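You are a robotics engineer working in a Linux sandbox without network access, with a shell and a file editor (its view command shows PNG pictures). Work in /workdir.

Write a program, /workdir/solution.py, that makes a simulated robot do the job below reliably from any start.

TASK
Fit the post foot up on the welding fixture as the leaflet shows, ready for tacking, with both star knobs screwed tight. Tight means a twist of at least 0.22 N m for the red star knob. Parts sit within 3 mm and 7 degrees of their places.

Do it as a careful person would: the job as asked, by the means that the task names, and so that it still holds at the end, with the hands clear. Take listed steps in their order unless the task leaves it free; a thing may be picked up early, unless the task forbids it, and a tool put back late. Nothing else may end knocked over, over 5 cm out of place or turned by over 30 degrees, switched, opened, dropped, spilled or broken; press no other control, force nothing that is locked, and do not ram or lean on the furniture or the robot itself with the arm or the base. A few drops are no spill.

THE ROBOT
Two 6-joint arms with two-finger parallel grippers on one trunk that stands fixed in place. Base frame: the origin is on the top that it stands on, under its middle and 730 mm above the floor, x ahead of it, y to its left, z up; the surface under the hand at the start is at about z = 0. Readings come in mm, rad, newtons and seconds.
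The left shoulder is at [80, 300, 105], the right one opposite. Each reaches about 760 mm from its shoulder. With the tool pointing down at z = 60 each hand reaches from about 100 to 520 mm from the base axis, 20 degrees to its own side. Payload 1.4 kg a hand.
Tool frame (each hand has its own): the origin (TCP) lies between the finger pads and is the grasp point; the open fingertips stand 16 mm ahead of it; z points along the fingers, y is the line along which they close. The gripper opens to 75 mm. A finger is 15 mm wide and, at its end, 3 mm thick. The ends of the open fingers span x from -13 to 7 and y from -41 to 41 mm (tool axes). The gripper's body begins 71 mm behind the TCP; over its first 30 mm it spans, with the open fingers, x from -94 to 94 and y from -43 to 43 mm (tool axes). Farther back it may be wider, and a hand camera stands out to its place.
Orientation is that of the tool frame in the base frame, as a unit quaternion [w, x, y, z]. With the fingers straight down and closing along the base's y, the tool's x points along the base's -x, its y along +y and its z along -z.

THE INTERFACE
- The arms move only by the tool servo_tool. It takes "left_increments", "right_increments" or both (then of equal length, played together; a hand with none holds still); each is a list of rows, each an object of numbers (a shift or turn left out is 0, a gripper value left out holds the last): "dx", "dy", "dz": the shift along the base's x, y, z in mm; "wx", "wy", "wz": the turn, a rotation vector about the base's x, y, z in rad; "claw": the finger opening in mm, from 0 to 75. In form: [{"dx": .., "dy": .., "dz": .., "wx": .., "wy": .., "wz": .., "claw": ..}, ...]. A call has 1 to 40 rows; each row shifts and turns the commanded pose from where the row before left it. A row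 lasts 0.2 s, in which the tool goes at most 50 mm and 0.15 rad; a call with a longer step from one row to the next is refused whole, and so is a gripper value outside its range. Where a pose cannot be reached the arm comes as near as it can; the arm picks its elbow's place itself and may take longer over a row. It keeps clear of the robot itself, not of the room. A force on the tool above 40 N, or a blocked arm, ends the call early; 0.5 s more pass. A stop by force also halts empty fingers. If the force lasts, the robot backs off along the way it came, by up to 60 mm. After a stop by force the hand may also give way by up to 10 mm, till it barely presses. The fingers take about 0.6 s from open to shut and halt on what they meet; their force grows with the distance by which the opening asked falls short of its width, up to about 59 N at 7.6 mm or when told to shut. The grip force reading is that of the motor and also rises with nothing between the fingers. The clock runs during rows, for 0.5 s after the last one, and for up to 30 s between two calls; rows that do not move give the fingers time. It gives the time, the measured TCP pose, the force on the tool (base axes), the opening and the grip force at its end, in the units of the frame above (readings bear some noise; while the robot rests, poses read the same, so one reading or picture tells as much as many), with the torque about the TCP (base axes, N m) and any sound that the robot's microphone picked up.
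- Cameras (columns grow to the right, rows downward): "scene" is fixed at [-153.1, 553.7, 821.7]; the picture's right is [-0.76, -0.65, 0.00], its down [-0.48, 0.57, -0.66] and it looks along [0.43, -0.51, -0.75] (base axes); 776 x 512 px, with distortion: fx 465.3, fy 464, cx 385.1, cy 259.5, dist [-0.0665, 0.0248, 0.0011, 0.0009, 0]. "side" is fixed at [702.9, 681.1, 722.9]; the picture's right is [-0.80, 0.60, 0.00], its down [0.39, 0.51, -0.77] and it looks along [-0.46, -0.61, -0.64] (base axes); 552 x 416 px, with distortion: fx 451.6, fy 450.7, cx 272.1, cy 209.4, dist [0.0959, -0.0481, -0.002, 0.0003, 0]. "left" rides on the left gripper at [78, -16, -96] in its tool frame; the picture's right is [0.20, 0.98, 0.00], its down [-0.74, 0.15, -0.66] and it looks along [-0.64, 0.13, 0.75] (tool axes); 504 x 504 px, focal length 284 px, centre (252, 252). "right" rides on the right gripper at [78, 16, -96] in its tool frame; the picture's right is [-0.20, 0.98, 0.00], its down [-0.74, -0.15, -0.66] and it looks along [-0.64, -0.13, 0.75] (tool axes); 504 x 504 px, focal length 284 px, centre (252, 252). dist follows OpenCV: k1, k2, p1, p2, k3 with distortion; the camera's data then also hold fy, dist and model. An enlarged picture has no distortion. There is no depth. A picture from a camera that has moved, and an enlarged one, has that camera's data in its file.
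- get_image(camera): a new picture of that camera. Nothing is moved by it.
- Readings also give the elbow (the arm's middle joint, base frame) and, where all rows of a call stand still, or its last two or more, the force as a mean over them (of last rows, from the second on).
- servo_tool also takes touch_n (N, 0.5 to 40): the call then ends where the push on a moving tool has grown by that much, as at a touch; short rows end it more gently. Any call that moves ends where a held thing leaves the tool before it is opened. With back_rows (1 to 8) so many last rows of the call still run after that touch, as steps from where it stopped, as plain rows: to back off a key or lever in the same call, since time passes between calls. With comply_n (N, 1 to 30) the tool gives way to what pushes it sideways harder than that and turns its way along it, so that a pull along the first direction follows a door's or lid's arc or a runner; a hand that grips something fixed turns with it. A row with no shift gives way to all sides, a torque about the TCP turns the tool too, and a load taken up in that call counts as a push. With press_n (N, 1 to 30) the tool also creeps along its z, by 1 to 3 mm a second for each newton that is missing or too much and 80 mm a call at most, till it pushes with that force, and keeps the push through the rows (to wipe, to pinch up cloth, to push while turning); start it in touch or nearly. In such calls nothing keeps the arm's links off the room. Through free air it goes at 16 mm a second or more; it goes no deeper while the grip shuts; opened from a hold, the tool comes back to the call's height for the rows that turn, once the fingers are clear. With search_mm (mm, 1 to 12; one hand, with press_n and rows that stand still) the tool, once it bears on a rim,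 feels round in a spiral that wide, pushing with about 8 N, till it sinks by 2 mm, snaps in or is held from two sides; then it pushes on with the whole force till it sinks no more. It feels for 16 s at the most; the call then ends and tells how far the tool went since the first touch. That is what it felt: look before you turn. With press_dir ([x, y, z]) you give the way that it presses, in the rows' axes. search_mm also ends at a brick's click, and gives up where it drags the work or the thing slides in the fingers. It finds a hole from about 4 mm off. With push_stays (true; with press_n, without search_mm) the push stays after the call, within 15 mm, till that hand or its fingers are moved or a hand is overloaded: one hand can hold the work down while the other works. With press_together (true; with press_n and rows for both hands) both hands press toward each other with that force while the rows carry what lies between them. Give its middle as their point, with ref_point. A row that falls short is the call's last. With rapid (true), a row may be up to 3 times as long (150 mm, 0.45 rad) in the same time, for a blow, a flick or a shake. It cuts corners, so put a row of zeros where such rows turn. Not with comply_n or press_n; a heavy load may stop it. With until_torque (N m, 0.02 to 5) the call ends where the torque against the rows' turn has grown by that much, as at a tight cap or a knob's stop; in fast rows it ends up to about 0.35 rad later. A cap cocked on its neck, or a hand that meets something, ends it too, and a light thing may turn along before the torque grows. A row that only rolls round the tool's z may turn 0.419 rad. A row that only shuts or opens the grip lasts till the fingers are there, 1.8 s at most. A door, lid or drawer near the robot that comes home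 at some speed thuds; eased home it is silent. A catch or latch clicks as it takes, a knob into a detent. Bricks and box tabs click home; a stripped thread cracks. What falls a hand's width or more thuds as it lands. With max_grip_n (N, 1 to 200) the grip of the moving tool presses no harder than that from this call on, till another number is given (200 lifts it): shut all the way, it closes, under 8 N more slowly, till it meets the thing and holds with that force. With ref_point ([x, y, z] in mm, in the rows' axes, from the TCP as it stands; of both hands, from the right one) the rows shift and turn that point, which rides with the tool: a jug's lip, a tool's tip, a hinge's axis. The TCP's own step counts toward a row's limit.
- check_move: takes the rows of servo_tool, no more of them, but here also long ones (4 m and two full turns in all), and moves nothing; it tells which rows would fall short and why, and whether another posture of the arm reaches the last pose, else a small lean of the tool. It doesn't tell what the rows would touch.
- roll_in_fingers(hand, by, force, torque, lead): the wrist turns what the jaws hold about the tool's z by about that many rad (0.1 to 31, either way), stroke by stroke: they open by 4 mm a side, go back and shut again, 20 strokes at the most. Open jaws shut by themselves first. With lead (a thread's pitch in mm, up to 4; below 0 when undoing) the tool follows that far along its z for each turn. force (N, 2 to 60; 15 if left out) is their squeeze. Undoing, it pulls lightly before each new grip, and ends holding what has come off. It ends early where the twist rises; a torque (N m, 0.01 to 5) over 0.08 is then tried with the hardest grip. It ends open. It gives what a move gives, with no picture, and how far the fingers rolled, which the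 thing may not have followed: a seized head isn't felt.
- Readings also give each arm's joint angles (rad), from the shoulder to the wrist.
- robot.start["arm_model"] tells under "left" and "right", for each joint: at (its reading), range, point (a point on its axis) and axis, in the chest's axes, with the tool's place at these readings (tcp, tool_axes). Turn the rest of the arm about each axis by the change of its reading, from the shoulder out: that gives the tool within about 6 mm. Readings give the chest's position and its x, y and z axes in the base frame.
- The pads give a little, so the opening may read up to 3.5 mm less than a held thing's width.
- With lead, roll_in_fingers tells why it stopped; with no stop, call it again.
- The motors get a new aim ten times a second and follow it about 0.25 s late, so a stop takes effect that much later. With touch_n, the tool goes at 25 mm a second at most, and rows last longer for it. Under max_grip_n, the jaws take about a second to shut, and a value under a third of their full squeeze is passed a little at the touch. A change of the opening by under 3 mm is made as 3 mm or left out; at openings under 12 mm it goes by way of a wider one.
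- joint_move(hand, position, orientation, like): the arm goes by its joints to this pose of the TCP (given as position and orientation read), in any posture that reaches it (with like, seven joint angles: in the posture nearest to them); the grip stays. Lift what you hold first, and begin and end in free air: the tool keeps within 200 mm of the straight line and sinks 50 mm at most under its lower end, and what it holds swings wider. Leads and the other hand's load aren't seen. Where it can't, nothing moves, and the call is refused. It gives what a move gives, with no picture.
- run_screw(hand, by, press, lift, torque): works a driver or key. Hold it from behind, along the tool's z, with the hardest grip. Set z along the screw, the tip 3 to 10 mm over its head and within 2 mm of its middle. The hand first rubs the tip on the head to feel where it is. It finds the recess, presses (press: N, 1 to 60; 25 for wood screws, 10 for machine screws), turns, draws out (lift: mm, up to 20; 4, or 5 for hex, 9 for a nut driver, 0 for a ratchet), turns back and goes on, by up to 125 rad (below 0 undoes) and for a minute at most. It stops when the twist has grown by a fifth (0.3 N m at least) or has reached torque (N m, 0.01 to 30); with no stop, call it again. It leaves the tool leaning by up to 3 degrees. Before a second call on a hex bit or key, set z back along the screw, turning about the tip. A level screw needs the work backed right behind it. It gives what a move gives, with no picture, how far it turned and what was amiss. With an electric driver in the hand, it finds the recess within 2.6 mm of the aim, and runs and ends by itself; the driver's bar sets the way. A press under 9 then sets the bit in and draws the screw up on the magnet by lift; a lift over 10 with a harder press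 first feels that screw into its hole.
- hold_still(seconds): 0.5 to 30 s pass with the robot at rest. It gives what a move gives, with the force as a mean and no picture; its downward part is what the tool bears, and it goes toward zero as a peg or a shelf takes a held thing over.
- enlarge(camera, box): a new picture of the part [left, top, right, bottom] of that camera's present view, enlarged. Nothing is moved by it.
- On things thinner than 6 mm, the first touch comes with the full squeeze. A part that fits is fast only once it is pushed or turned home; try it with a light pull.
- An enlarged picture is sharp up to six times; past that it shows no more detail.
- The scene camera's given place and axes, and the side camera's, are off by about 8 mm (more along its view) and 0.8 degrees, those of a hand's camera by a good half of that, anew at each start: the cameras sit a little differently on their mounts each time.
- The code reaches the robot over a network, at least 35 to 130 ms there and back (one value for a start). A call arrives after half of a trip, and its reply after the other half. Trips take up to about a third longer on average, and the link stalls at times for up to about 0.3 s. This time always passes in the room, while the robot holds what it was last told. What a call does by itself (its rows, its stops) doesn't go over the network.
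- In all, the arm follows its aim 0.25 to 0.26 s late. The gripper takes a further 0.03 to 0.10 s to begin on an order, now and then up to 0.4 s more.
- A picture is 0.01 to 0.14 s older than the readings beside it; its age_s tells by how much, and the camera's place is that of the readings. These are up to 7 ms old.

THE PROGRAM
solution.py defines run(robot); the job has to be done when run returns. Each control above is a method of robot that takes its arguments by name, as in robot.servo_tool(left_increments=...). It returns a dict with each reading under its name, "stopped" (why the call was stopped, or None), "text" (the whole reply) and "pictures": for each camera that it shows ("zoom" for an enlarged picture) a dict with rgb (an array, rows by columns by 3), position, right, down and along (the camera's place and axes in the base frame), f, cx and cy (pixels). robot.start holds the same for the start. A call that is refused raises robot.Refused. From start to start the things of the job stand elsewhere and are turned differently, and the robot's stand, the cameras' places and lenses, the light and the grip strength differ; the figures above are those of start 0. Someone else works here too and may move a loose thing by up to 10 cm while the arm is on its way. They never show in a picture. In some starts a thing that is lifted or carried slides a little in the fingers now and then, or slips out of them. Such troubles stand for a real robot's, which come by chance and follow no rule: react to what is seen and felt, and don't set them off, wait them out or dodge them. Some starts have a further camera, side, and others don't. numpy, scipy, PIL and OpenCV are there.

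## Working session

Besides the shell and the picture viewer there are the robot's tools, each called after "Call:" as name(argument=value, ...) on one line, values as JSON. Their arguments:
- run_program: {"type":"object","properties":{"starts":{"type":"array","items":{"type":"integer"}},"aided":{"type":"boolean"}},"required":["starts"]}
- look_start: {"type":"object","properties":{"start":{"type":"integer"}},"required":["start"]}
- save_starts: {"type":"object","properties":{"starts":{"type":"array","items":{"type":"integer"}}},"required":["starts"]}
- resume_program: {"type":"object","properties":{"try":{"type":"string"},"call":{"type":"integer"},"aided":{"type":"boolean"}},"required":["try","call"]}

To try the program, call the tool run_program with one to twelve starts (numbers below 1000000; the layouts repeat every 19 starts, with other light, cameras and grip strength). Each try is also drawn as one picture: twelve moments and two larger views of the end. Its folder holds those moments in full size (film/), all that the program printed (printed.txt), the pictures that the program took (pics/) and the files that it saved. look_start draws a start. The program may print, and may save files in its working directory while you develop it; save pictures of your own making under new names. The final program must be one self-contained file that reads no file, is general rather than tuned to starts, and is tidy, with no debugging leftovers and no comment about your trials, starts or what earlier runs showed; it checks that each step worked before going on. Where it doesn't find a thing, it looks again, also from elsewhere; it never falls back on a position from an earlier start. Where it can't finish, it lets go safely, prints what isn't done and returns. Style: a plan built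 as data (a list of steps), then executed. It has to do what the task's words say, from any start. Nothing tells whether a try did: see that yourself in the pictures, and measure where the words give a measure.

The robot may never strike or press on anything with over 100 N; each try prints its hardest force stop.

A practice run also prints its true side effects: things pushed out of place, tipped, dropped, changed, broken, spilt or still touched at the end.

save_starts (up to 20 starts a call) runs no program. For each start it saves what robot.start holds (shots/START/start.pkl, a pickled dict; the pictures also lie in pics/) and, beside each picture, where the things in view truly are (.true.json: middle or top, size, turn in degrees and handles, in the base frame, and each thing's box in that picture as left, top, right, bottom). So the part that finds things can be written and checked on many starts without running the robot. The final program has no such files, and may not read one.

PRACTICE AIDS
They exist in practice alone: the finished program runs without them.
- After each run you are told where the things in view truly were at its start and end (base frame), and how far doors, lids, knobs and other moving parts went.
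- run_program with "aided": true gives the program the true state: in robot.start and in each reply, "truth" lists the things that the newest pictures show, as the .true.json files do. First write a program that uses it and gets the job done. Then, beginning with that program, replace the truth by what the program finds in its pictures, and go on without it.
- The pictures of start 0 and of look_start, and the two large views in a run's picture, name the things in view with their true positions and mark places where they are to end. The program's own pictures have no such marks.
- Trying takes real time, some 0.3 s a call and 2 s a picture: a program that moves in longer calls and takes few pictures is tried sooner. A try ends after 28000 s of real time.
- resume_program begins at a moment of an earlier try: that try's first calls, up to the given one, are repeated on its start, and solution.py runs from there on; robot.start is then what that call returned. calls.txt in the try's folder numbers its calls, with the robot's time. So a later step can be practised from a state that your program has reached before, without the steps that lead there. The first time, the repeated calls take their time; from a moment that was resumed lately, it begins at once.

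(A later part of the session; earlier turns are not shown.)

```bash
cd /workdir && ls && wc -l src/*
```

```text
a.out
an1.py
an2.py
b.out
build.py
c1.py
c10.py
c2.py
c3.py
c4.py
c5.py
c6.py
c7.py
c8.py
c9.py
core.py
d1.py
d2.py
d3.py
d4.py
d5.py
d6.py
d7.py
dbg.py
dev.py
devlog.py
e1.py
e2.py
e3.py
e4.py
e5.py
ed.py
f1.py
f2.py
f3.py
f4.py
f5.py
fc.py
fitk0.py
fs.py
g1.py
k1.py
k2.py
k3.py
k4.py
kin.py
kin1.py
kv.py
lay.py
lg.py
lib0.py
log0.py
m1.py
m2.py
m3.py
m4.py
m5.py
m6.py
m7.py
mk.sh
mo.py
mos.py
mv0.py
nb.py
nt.sh
o1.py
o2.py
o3.py
o4.py
o5.py
o6.py
opt.py
p1.py
p2.py
p3.py
p4.py
p5.py
p6.py
p7.py
pics
pnp0.py
poses1.py
r1.py
r2.py
runs
sh.py
shots
solution.py
src
src_0035
src_034
src_037
src_038
start0
stub.py
sv.py
t1.py
t10.py
t11.py
t12.py
t13.py
t14.py
t15.py
t16.py
t17.py
t18.py
t2.out
t2.py
t3.py
t4.py
t5.py
t6.py
t7.py
t8.py
t9.py
v
x1.py
x10.py
x11.py
x12.py
x13.py
x2.py
x3.py
x4.py
x5.py
x6.py
x7.py
x8.py
x9.py
   119 src/a_math.py
    59 src/b_kin.py
   148 src/c_shape.py
   199 src/d_parts.py
   244 src/e_vision.py
   112 src/f_world.py
   342 src/g_arm.py
   255 src/h_survey.py
   280 src/i_find.py
   210 src/j_plan.py
    27 src/k_steps.py
   456 src/l_work.py
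    21 src/m_main.py
  2472 total
```

```bash
cd /workdir && cat src/h_survey.py src/i_find.py
```

```text
# ---------------------------------------------------------------- calibration and survey

RINGS = np.array([(-30, -30, 0), (30, -30, 0), (30, 30, 0), (-30, 30, 0), (0, -60, 0), (0, 60, 0)], float)
LANDMARKS = [(FIXTURE, SAME), (FURNITURE, SAME)]
CAMERA_NOISE = spread(.45, .14)


def lever(offset):
    """Turns a nudge of one pose into the same motion as a nudge of a pose that far from it."""
    A = np.eye(6)
    A[:3, 3:] = np.cross(np.eye(3), offset).T
    return A


def resect(view, points, uv, start, covariance):
    """The pose near start that brings the points to those pixels, and its covariance."""
    T, prior = start, np.linalg.inv(covariance)
    for _ in range(4):
        here = view.pixels(apply(T, points)).ravel()
        J = np.array([view.pixels(apply(nudge(T, d), points)).ravel() - here for d in np.eye(6) * 1e-4]).T * 1e4
        H = J.T @ J + prior
        T = nudge(T, np.linalg.solve(H, J.T @ (uv.ravel() - here) + prior @ gap(T, start)))
    return T, np.linalg.inv(H)


def find_rings(view):
    """The fixture as fitted from its white and yellow rings on, if the picture shows them."""
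    x, y = np.meshgrid(np.arange(60, 620, 1.5), np.arange(-520, 520, 1.5), indexing="ij")
    grey = cv2.cvtColor(view.rgb, cv2.COLOR_RGB2GRAY).astype(np.float32)
    flat = np.sqrt(sample(grey, view.pixels(np.dstack([x, y, np.full(x.shape, DECK)]))))
    on, off = (np.sort([np.roll(flat, tuple((offset / 1.5).round().astype(int)), (0, 1))
                        for offset in circle(radius, sides=10)], 0) for radius in (6.8, 13))
    ringed = on[1] - np.maximum(flat, off[-2])
    peaks = np.argwhere((ringed > .5) & (ringed == cv2.dilate(ringed, np.ones((11, 11)))))
    peaks = tuple(peaks[np.argsort(-ringed[tuple(peaks.T)])[:16]].T)
    model, spots, found = RINGS @ [1, 1j, 0], x[peaks] + 1j * y[peaks], []
    for (a, b), (i, j) in itertools.product(itertools.combinations(spots, 2), itertools.permutations(range(4), 2)):
        factor = (b - a) / (model[j] - model[i])
        if abs(abs(factor) - 1) < .22 and factor.real > .5:
            centre = a - factor * model[i]
            misses = np.abs(centre + factor * model[:, None] - spots)
            near = misses.min(1) < 8
            if near.sum() >= 5:
                found.append((np.minimum(misses.min(1), 8).sum(), centre, factor, near, spots[misses.argmin(1)[near]]))
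    if not found:
        return Fit(SAME)
    _, centre, factor, near, spots = min(found, key=lambda entry: entry[0])
    uv = view.pixels(np.c_[spots.real, spots.imag, np.full(len(spots), DECK)])
    T = shift(centre.real, centre.imag, DECK) @ turn(EZ, np.angle(factor, deg=True))
    T, covariance = resect(view, RINGS[near], uv, T, spread([40, 40, 25], 3.5))
    rough = locate([view], LANDMARKS[:1], T, 2 * covariance + spread(.7, .2), tries=5)
    return refine([view], LANDMARKS, rough.T, rough.T, 2 * covariance, (4, 3))


class Calibration:
    """Finds both arms' errors and the fixture's place from pictures of the fixture and of the fingers."""

    def __init__(self, arms, world):
        self.arms, self.world, self.first = arms, world, world.fixture
        self.sightings, self.count = [], len(ERROR_SPREAD)
        self.prior = np.diag(1 / np.r_[ERROR_SPREAD, ERROR_SPREAD, 40, 40, .2] ** 2)
        self.x, self.covariance = np.zeros(len(self.prior)), np.linalg.inv(self.prior)

    def jacobian(self, arm, q):
        """The camera's pose, and its nudge against the fixture for each unknown."""
        camera, own = arm.camera_jacobian(q)
        J, first = np.zeros((6, len(self.x))), self.arms.index(arm) * self.count
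        J[:, first:first + self.count] = own
        J[:, -3:] = -lever(camera[:3, 3] - self.world.fixture[:3, 3])[:, [0, 1, 5]]
        return camera, J

    def doubt(self, arm, q):
        J = self.jacobian(arm, q)[1]
        return J @ self.covariance @ J.T + CAMERA_NOISE

    def add(self, view):
        """Learn from this picture, if it shows the fixture or its furniture well."""
        F = self.world.fixture
        A = lever(F[:3, 3] - view.eye)
        doubt = A @ self.doubt(view.arm, view.q) @ A.T
        fit = find_rings(view) if np.trace(doubt[:2, :2]) > 20 else Fit(F)
        if fit.share < .6 and np.trace(doubt[:2, :2]) < 200:
            fit = locate([view], LANDMARKS, F, 2 * doubt)
        if fit.share < .6 or fit.length < 450:
            return False
        information = A.T @ fit.information @ A
        self.sightings.append((view.arm, view.q, inv(fit.T) @ view.T,
                               np.linalg.solve(np.eye(6) + information @ CAMERA_NOISE, information)))
        self.solve()
        return True

    def solve(self):
        for _ in range(3):
            H, g = self.prior.copy(), -self.prior @ self.x
            for arm, q, camera, information in self.sightings:
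                modelled, J = self.jacobian(arm, q)
                miss = gap(modelled, self.world.fixture @ camera)
                weight = 1 if len(self.sightings) < 12 else min(1, 25 / (miss @ information @ miss + 1e-9)) ** .5
                H, g = H + weight * J.T @ information @ J, g + weight * J.T @ information @ miss
            self.covariance = np.linalg.inv(H)
            self.x = self.x + self.covariance @ g
            self.world.set_fixture(nudge(self.first, np.r_[self.x[-3:-1], 0, 0, 0, self.x[-1]]))
            for i, arm in enumerate(self.arms):
                arm.set_errors(self.x[i * self.count:(i + 1) * self.count])


def lookouts():
    """High postures from which a hand's camera looks down on the table."""
    planar = []
    for radius, tilt in itertools.product((150, 220, 300, 370), (0, 14)):
        column = joints("left", np.array([shift(60 + radius, 300, z) @ turn(EY, -tilt) @ DOWN for z in range(180, 110, -5)]))
        planar += list(column[slack(column) > .1][:1, 1:4])
    wrists = [(0, 0)] + [(side * s, roll * s) for s in (1, -1) for side, roll in ((0, 45), (0, 90), (-25, 80), (-45, 90), (20, 80))]
    return np.array([[yaw * DEG, *bends, side * DEG, roll * DEG] for bends in planar for yaw in range(-105, 106, 15)
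                     for side, roll in wrists])


def in_sight(cameras, points, farthest=420):
    """For each camera pose and point, whether the point shows above the fingers, large and not too slantwise."""
    offsets = (points - cameras[:, None, :3, 3]).astype(np.float32)
    local, distance = offsets @ cameras[:, :3, :3].astype(np.float32), np.linalg.norm(offsets, axis=-1)
    across, down = local[..., 0] / local[..., 2], local[..., 1] / local[..., 2]
    inside = (local[..., 2] > 0) & (np.abs(across) < .8) & (down > -.8) & (down < -.08)
    return inside & (distance < farthest) & (-offsets[..., 2] > .55 * distance)


class Survey:
    """Chooses and takes the pictures that calibrate the arms and show the table."""

    def __init__(self, arms, world):
        self.arms, self.world, self.views, self.calibration = arms, world, [], None
        self.lookouts = lookouts()

    def free_lookouts(self, arm, floor=105):
        """The lookouts at which the hand is clear of all known things and above any loose part."""
        q = self.lookouts
        points = apply(arm.tool(q), hand_points(arm.hand, 75)[0][::3])
        clear = (points[..., 2] > np.maximum(self.world.relief().height(points) + 30, floor)).all(1)
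        clear &= (points[..., 1] * SIDE[arm.hand] > -120).all(1) & (q[:, 0] * SIDE[arm.hand] > -80 * DEG)
        return q[clear][arm.room(q[clear], 75, self.world.relief(), spare=2) == 3]

    def take(self, choices, point=None, span=None):
        """Pictures from those of the chosen (arm, posture) pairs that can be got to."""
        views = []
        for arm, q in choices:
            with contextlib.suppress(Blocked):
                arm.other.withdraw()
            with contextlib.suppress(Blocked):
                arm.travel(q, claw=75, landing=True)
                views.append(arm.look(point, span))
        return views

    def find_fixture(self):
        for (yaw, radius), arm in itertools.product(((-42, 190), (-15, 190), (-60, 215), (-35, 250)), self.arms):
            T = pose(shoulder(arm.hand)) @ turn(EZ, yaw * SIDE[arm.hand]) @ shift(radius, 0, 150) @ DOWN
            for view in self.take([(arm, arm.solve(T))]):
                fit = find_rings(view)
                if fit.share > .6:
                    self.world.set_fixture(shift(*fit.T[:2, 3], DECK) @ turn(EZ, rotvec(fit.T[:3, :3])[2] / DEG))
                    self.calibration = Calibration(self.arms, self.world)
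                    self.learn(view)
                    return
        raise Trouble("the fixture was not found")

    def calibrate(self, arm, count=7):
        """Look at the rings first, then at the landmarks from the postures that teach the most."""
        calibration, F, q = self.calibration, self.world.fixture, self.free_lookouts(arm)
        cameras = arm.tool(q) @ arm.mount
        marks = apply(F, np.r_[FIXTURE.samples[::25, :3], FURNITURE.samples[::25, :3]])
        shown = in_sight(cameras, marks).mean(1)
        slant = unit(cameras[:, :3, 3] - F[:3, 3])[:, 2]
        ringed = in_sight(cameras, apply(F, 1.7 * RINGS), 600).mean(1) + slant
        fresh = np.ones(len(q), bool)
        for _ in range(2 * count):
            learned = sum(sighting[0] is arm for sighting in calibration.sightings)
            if learned == count:
                return
            merit = np.where(fresh, ringed if learned < 3 else shown, -1)
            choices = np.argsort(-merit)[:(1, 15, 15, 120)[min(learned, 3)]]
            best = max(choices, key=lambda i: np.linalg.slogdet(calibration.doubt(arm, q[i]))[1])
            fresh &= np.abs(q - q[best]).max(1) > .3
            self.learn(*self.take([(arm, q[best])]))
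        raise Trouble(f"the {arm.hand} arm could not be calibrated")

    def cover(self, points, times=2, known=()):
        """New pictures, so that with the known ones each point of the table is seen that many times."""
        choices = [(arm, q) for arm in self.arms for q in self.free_lookouts(arm)]
        cameras = np.array([arm.tool(q) @ arm.mount for arm, q in choices])
        shown = in_sight(cameras, points)
        needed = times - sum(in_sight(view.T[None], points)[0].astype(int) for view in known) + np.zeros(len(points), int)
        chosen = []
        while True:
            gains = shown @ np.maximum(needed, 0).astype(np.float32)
            best = int(np.argmax(gains))
            if gains[best] < max(1, len(points) / 70):
                break
            chosen.append(choices[best])
            needed = needed - shown[best]
            shown[np.linalg.norm(cameras[:, :3, 3] - cameras[best, :3, 3], axis=1) < 60] = False
        chosen.sort(key=lambda choice: (choice[0].hand, choice[1][0] * SIDE[choice[0].hand]))
        return self.take(chosen)

    def learn(self, *views):
        """Keep the pictures, calibrate with them and give all kept ones their new camera poses."""
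        for view in views:
            self.views.append(view)
            self.calibration.add(view)
        for view in self.views:
            view.T = view.arm.tool(view.q) @ view.arm.mount

    def table(self, step=25.):
        points, usable = table_grid(self.world, step)
        return points[usable]

    def explore(self):
        """Calibrate the arms and find the fixture, the leaflet and the parts."""
        world = self.world
        self.find_fixture()
        guess = world.add(leaflet_shape(720), world.fixture @ shift(190, -20, -DECK), name="leaflet")
        for arm in self.arms:
            self.calibrate(arm)
        self.learn(*self.cover(self.table(), 2, self.views))
        world.things.remove(guess)
        world.add(LEAFLET, find_leaflet(self.views, world).T, name="leaflet")
        self.learn(*self.cover(self.table(), 2, self.views))
        missing = find_racked(self.views, world)
        if not find_loose(self.views, world, missing + LOOSE, self.close_ups):
            world.unseen = 60.
        self.views.clear()

    def close_ups(self, point, span, count=2):
        """Enlarged pictures of one place from different sides."""
        choices = [(arm, q) for arm in self.arms for q in self.free_lookouts(arm)]
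        cameras = np.array([arm.tool(q) @ arm.mount for arm, q in choices])
        around = point + np.c_[circle(span / 3, sides=6), np.zeros(6)]
        sights, views = unit(cameras[:, :3, 3] - point), []
        worth = in_sight(cameras, around, 520).mean(1) ** 2 * (1.2 - np.abs(sights[:, 2] - .85)) ** 2
        for _ in range(count):
            best = int(np.argmax(worth))
            if worth[best] > .1:
                views += self.take([choices[best]], point, span)
            worth *= np.clip(np.linalg.norm(sights - sights[best], axis=1) * 1.6, 0, 1)
        return views

    def search(self, kind, near=None):
        """Look for a part round a place, then farther and farther from it."""
        points, views = self.table(), []
        for radius in (999, 999) if near is None else (130, 260, 999):
            area = points if near is None else points[np.linalg.norm((points - near)[:, :2], axis=1) < radius]
            views += self.cover(area, 2 if near is not None or not views else 4, views)
            if not find_loose(views, self.world, [kind], self.close_ups, near):
                return self.world.things[-1]
        raise Missing(f"no {kind.name} was found")


# ---------------------------------------------------------------- finding the parts

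RACKED = [(SOLE, shift(115, -255, -10)), (CROWN, shift(115, -395, -10))] + [
    (kind, shift(x, y, z)) for x in (-33, 23) for kind, y, z in ((CHEEK, -265, -6), (WEB, -343, -18), (GUSSET, -414, -6))]
LOOSE = [KNOB, KNOB, STRAP, STRAP, POST, POST, PIN, PIN, PIPE, BAR, BAR]
SURE, LIKELY = .55, .45


def best_views(views, point, count):
    """The views that show the point largest, from different sides."""
    around = point + np.r_[np.c_[circle(12, sides=6), np.full(6, 6)], [[0, 0, 12]]]
    worth = np.array([view.sees(around).mean() * view.scale(point) for view in views])
    sights, chosen = unit([view.eye - point for view in views]), []
    while len(chosen) < count and worth.max() > .3:
        best = int(np.argmax(worth))
        chosen.append(views[best])
        worth *= np.clip(np.linalg.norm(sights - sights[best], axis=1) * 1.5, .4, 1)
        worth[best] = 0
    return chosen


def evidence(view, colour, world):
    """For each pixel, whether it shows an unknown thing of that colour (None is grey), and whether it can tell."""
    if view.bare is None:
        view.bare = ~view.hidden(view.hands)
    fitted = [thing for thing in world.things if thing.step]
    unlike = [thing for thing in fitted if not colour or thing.kind.colour != colour and (thing.kind, colour) != (KNOB, YELLOW)]
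    screens = [(thing.shape, thing.T, 14. if thing.shape is LEAFLET else 2.) for thing in world.things if thing not in world.cell[:2] + unlike]
    tells = view.bare & ~view.hidden(screens)
    if colour:
        return view.coloured(colour) & tells, tells
    gx, gy = view.slopes()
    known = sum(view.coloured(c).astype(np.uint8) for c in (GREEN, YELLOW, BLUE, RED))
    view.blockers = view.hands
    outline = Outline(view, [(thing.shape, thing.T) for thing in world.cell[:2] + fitted], SAME, 9999)
    if len(outline.points):
        known[tuple(outline.project(SAME)[0].round().astype(int).T[::-1])] = 1
    zoom = view.f / 284
    energy = dot(gx, gx) + dot(gy, gy)
    edges = (energy > np.maximum(3, 1.5 * cv2.GaussianBlur(energy, (0, 0), 2))) & tells & (grown(known, 2 + 2 * zoom) == 0)
    return (grown(1 - grown(edges, 10 * zoom), 10 * zoom) == 0) & tells & ~view.coloured(WOOD), tells


def grown(mask, radius):
    return (cv2.distanceTransform((mask == 0).astype(np.uint8), cv2.DIST_L2, 5) <= radius).astype(np.uint8)


def table_grid(world, step):
    """Points over the table, 9 mm above the furniture and the fitted parts, and which of them a hand can get to."""
    x, y = np.meshgrid(np.arange(-40, 680, step), np.arange(-760, 800, step), indexing="ij")
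    points = np.dstack([x, y, np.zeros(x.shape)])
    free = Relief([thing for thing in world.things if not thing.kind]).ground(points) < 31
    points[..., 2] = Relief([thing for thing in world.things if not thing.kind or thing.step]).ground(points) + 9
    local = apply(inv(world.fixture), points)
    reach = np.min([np.linalg.norm(points[..., :2] - shoulder(hand)[:2], axis=2) for hand in SIDE], 0)
    free |= (np.abs(local[..., :2]) < 110).all(-1)
    return points, (np.abs(local[..., 1]) < 605) & (local[..., 0] > -365) & free & (reach < 620) & (reach > 55)


def suspects(views, colour, world):
    """Patches of the table where most views show an unknown thing of that colour, the largest first."""
    points, usable = table_grid(world, 3.)
    votes, voters = np.zeros((2, usable.sum()))
    for view in views:
        shown, tells = view.odd = evidence(view, colour, world)
        uv = view.pixels(points[usable])
        weight = np.minimum(view.f / np.linalg.norm(points[usable] - view.eye, axis=1), 1.5) ** 2
        votes += weight * sample(shown.astype(np.float32), uv)
        voters += weight * sample(tells.astype(np.float32), uv)
    marked = np.zeros(usable.shape, np.uint8)
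    marked[usable] = votes > .55 * voters + .12
    count, labels = cv2.connectedComponents(cv2.morphologyEx(marked, cv2.MORPH_CLOSE, np.ones((3, 3))))
    patches = [points[labels == label] for label in range(1, count)]
    return sorted((patch for patch in patches if len(patch) >= 6), key=len, reverse=True)


def backing(views, kind, T):
    """How much of a part at this pose lies on what the views show as unknown."""
    points, votes, voters = apply(T, kind.core), 0, 0
    for view in views:
        uv = view.pixels(points[view.sees(points)])
        votes, voters = (total + sample(mask.astype(np.float32), uv).sum() for total, mask in zip((votes, voters), view.odd))
    return votes / (voters + .1 * len(points))


def rate(views, kind, fit, world):
    """Give a fit its merit: edges found, lying on something unknown, borne by something and not inside it."""
    middle, core, skin = (apply(fit.T, points) for points in (kind.shape.middle, kind.core, kind.skin))
    near = [thing for thing in world.things if norm(thing.middle - middle) < thing.shape.radius + kind.shape.radius + 20]
    inside, touch = (np.min([points[:, 2]] + [thing.shape.distance(apply(inv(thing.T), points)) for thing in near], 0)
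                     for points in (core, skin))
    fit.merit = (fit.share + .08 * math.log(fit.length / sum(view.scale(middle) for view in views) / 135 + .01)
                 + .5 * min(backing(views, kind, fit.T) - .8, 0) - .006 * fit.surprise - 1.2 * np.mean(inside < -1)
                 - .04 * max(touch.min() - 4, -skin[:, 2].min() - 3, 0))
    return fit


def best_shift(views, kind, T, spots):
    """The score and pose of the best of the level shifts of T."""
    nudges = np.c_[spots, np.zeros((len(spots), 4))]
    score = sum(Outline(view, [(kind.shape, SAME)], T, 70).scores(T, nudges, 2.2 * view.scale(T[:3, 3])) for view in views)
    return score.max(), nudge(T, nudges[np.argmax(score)])


def guesses(views, kind, rest, place, spots):
    """For each turn of a part that rests so on a level, the score and pose of its best shift from the place."""
    repeats = len(kind.symmetries) if abs(rest[2, 2]) > .99 else 1
    for yaw in range(0, 360 // repeats, 15 if kind.shape.radius < 50 else 8):
        T = turn(EZ, yaw) @ rest
        yield best_shift(views, kind, pose(place - apply(T, kind.shape.middle) * [1, 1, 0]) @ T, spots)


def top(scored, count):
    return sorted(scored, key=lambda pair: -pair[0])[:count]


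def floors(patch):
    """The middle of the patch on each of the levels that a thing may rest on there."""
    levels = np.unique((np.percentile(patch[:, 2] - 9, [10, 80]) / 8).round() * 8)
    return [np.r_[patch.mean(0)[:2], level] for level in levels]


def identify(views, kind, patch, world):
    """The pose in which a part of this kind, resting on the patch, best fits the views."""
    views, doubt, fits = best_views(views, patch.mean(0), 4), spread(2.5, [5, 5, 6]), []
    spots = np.unique((patch[:, None, :2] + circle(4, sides=4) - patch.mean(0)[:2]).reshape(-1, 2) // 3.5, axis=0) * 3.5 + 1.75
    for place, rest in itertools.product(floors(patch), kind.rests) if views else ():
        for _, T in top(guesses(views[:3], kind, rest, place, spots[::len(spots) // 250 + 1]), 3):
            fits.append(rate(views, kind, settle_on(views, kind, T, doubt), world))
    for fit in sorted(fits, key=lambda fit: -fit.merit)[:2]:
        T = best_shift(views[:3], kind, fit.T, disc(.7 * kind.shape.radius, 2.))[1]
        if norm(gap(fit.T, T)) > 3:
            fits.append(rate(views, kind, settle_on(views, kind, T, doubt), world))
    return max(fits, key=lambda fit: fit.merit, default=Fit(SAME))


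def disc(radius, step):
    """A grid of level shifts within the radius."""
    spots = np.array(list(itertools.product(np.arange(-radius, radius, step), repeat=2)))
    return spots[np.linalg.norm(spots, axis=1) < radius]


def examine(views, kind, patch, world, rests):
    """The pose of a part at the patch that best fits enlarged pictures, each of which may be a little off."""
    spots, fits = disc(.6 * kind.shape.radius + 22, 3.), []
    for first in views[:2]:
        sight, first.blockers = align(EZ, unit(first.eye - patch.mean(0))), []
        scored = [pair for place, rest in itertools.product(floors(patch), rests)
                  for pair in top(guesses([first], kind, rest, place, spots), 12 // len(rests) + 1)]
        world.unveil(views)
        alone = [settle_on([first], kind, T, spread([2.5, 2.5, 8], 8, sight), 2) for _, T in top(scored, 10)]
        for _, fit in top([(rate([first], kind, fit, world).merit, fit) for fit in alone], 3):
            each = [fit if view is first else settle_on([view], kind, fit.T, spread([2, 2, 6], 2, sight)) for view in views]
            middles = [apply(one.T, kind.shape.middle) for one in each]
            weights = [(one.length + 1) * (np.eye(3) - .96 * np.outer(*[unit(view.eye - middles[0])] * 2)) for one, view in zip(each, views)]
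            middle = np.linalg.solve(sum(weights), sum(weight @ point for weight, point in zip(weights, middles)))
            agreed = Fit(pose(middle - apply(fit.T, kind.shape.middle)) @ fit.T, np.mean([one.share for one in each]), sum(one.length for one in each))
            agreed.surprise = sum(one.surprise for one in each if one is not fit)
            fits.append(rate(views, kind, agreed, world))
    return max(fits, key=lambda fit: fit.merit)


def settle_on(views, kind, T, doubt, tries=3):
    """Fit a part near the pose T; its doubt is about its middle, and a round part keeps its turn."""
    middle = pose(kind.shape.middle)
    if kind.round:
        keep = np.eye(6) - .98 * np.outer(*[np.r_[0, 0, 0, T[:3, 2]]] * 2)
        doubt = keep @ doubt @ keep.T
    fit = locate(views, [(kind.shape, inv(middle))], T @ middle, doubt, tries)
    fit.surprise, fit.T = surprise(fit.T, T @ middle, doubt), fit.T @ inv(middle)
    return fit


def levelled(kind, T, relief, eye):
    """The pose near T, and in line with it from the eye, in which the part rests on a level top; None if it leans."""
    turns = yaws(360) if kind.round else kind.symmetries
    ups = (turns[:, None, :3, :3] @ kind.ups[:, :, None]).reshape(-1, 3) @ T[:3, :3].T
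    up, middle = ups[np.argmax(ups[:, 2])], apply(T, kind.shape.middle)
    level = pose(middle, align(up, EZ)) @ pose(-middle) @ T
    lowest, sight = apply(level, kind.shape.corners)[:, 2].min(), unit(eye - middle)
    height = lowest - relief.ground(middle)
    rests = up[2] > math.cos(9 * DEG) and (abs(height) < 5 or lowest < 0)
    return pose(-height * sight / max(sight[2], .5)) @ level if rests else None


def fit_free(views, kind, fit, relief):
    """The fit of a free part, put level if the views allow that."""
    level = levelled(kind, fit.T, relief, np.mean([view.eye for view in views], 0))
    flat = fit if level is None else settle_on(views, kind, level, spread([2.5, 2.5, .04], [.05, .05, 4]))
    return flat if flat.share > fit.share - .12 else fit


def rest_fits(view, kind, middle, relief):
    """Fits of a part in each of the ways it can rest, at the place where the view shows its middle."""
    ground = relief.ground(middle)
    for rest in kind.rests:
        place = np.r_[view.on_level(view.pixels(middle), ground + apply(rest, kind.shape.middle)[2])[:2], ground]
        for _, T in top(guesses([view], kind, rest, place, disc(14, 2.)), 2):
            yield settle_on([view], kind, T, spread([2.5, 2.5, 1.5], [1.5, 1.5, 5]))


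def pegs_up(view, T):
    """Whether a near view shows pegs standing on top of a bar that lies level at the pose T."""
    return locate([view], [(PEGS, SAME)], T @ shift(z=14) @ turn(EX, 180) if T[2, 2] > 0 else T, spread(1.2, 1.)).share > .39


def find_leaflet(views, world):
    foot = apply(world.fixture, [(240, y, 20 - DECK) for y in range(-330, 331, 30)])
    views = sorted(world.unveil(views), key=lambda view: -view.sees(foot).sum())[:7]
    fits = [locate(views, [(LEAFLET, SAME)], world.fixture @ shift(240, y, -DECK), spread([25, 18, .5], [.2, .6, 4.5]))
            for y in range(-160, 161, 40)]
    return max(fits, key=lambda fit: fit.share * fit.length ** .3)


def find_racked(views, world):
    """Look for the plates in their holders; the kinds of those that are not there."""
    things, missing = [world.add(kind.shape, world.fixture @ place, kind) for kind, place in RACKED], []
    for thing in things:
        doubt = spread([6, 6, 1], [.5, .5, 4]) if thing.kind in (SOLE, CROWN) else spread(1, 1.2)
        fit = settle_on(best_views(world.unveil(views, thing), thing.middle, 4), thing.kind, thing.T, doubt)
        thing.T, thing.depth, thing.merit = fit.T, 12. * (thing.kind not in (SOLE, CROWN)), fit.share
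        if fit.share < .4:
            world.things.remove(thing)
            missing.append(thing.kind)
    return missing


def find_loose(views, world, wanted, close_ups, near=None):
    """Look all over the views for parts of the wanted kinds, and closer where in doubt; the kinds not found."""
    wanted = list(wanted)

    def kinds():
        return [kind for kind in dict.fromkeys(wanted) if kind.colour == colour]

    def best(method, views, patch, *more):
        fits = [(method(world.unveil(views), kind, patch, world, *(getattr(kind, name) for name in more)), kind) for kind in kinds()]
        return max(fits, key=lambda pair: pair[0].merit)

    def accept(views, fit, kind):
        fit = fit_free(views, kind, settle_on(views, kind, fit.T, spread(1.5, 2)), world.relief())
        thing = world.add(kind.shape, fit.T, kind)
        thing.depth = min(max(world.relief(thing).ground(thing.middle) - apply(fit.T, kind.skin)[:, 2].min(), 0), 56)
        wanted.remove(kind)
        note("found", kind.name, thing.middle.round(), thing.T[2, 2].round(2))

    def look_closer(patch):
        closer = close_ups(patch.mean(0), 2 * max(kind.shape.radius for kind in kinds()) + 90)
        for view in closer:
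            view.odd = evidence(view, colour, world)
        for rests in ("rests", "tumbles") if closer else ():
            fit, kind = best(examine, closer, patch, rests)
            note("closer", rests, kind.name, patch.mean(0).round(), round(fit.share, 2), round(fit.merit, 2))
            if fit.merit > (SURE if rests == "rests" else LIKELY):
                accept(closer[:1], fit, kind)
                break
        keep(closer, [(kind.shape, fit.T)] if closer else [], patch=patch)

    for colour in dict.fromkeys(kind.colour for kind in sorted(wanted, key=lambda kind: not kind.colour)):
        patches, doubtful = suspects(views, colour, world), []
        patches.sort(key=lambda patch: (norm(patch.mean(0) - near) + 20 if near is not None else 1 + (patch[0, 0] < 30)) / len(patch) ** .3)
        patches = patches[:14]
        while patches and kinds():
            patch = patches.pop(0)
            fit, kind = best(identify, views, patch)
            note("patch", len(patch), patch.mean(0).round(), kind.name.split()[-1], round(fit.merit, 2))
            if fit.merit > (.5 if colour else .7):
                accept(best_views(world.unveil(views), apply(fit.T, kind.shape.middle), 3), fit, kind)
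            elif fit.merit > (.3 if colour else .5):
                look_closer(patch)
            else:
                doubtful.append((fit.merit, patch))
            rest = patch[world.things[-1].shape.distance(apply(inv(world.things[-1].T), patch)) > 12]
            patches += [rest] * (20 < len(rest) < len(patch))
        below = [] if near is None else [(.25, np.r_[near[:2], world.relief().ground(near) + 9][None])]
        for _, patch in top(doubtful + below, 5):
            if kinds():
                look_closer(patch)
    return wanted
```

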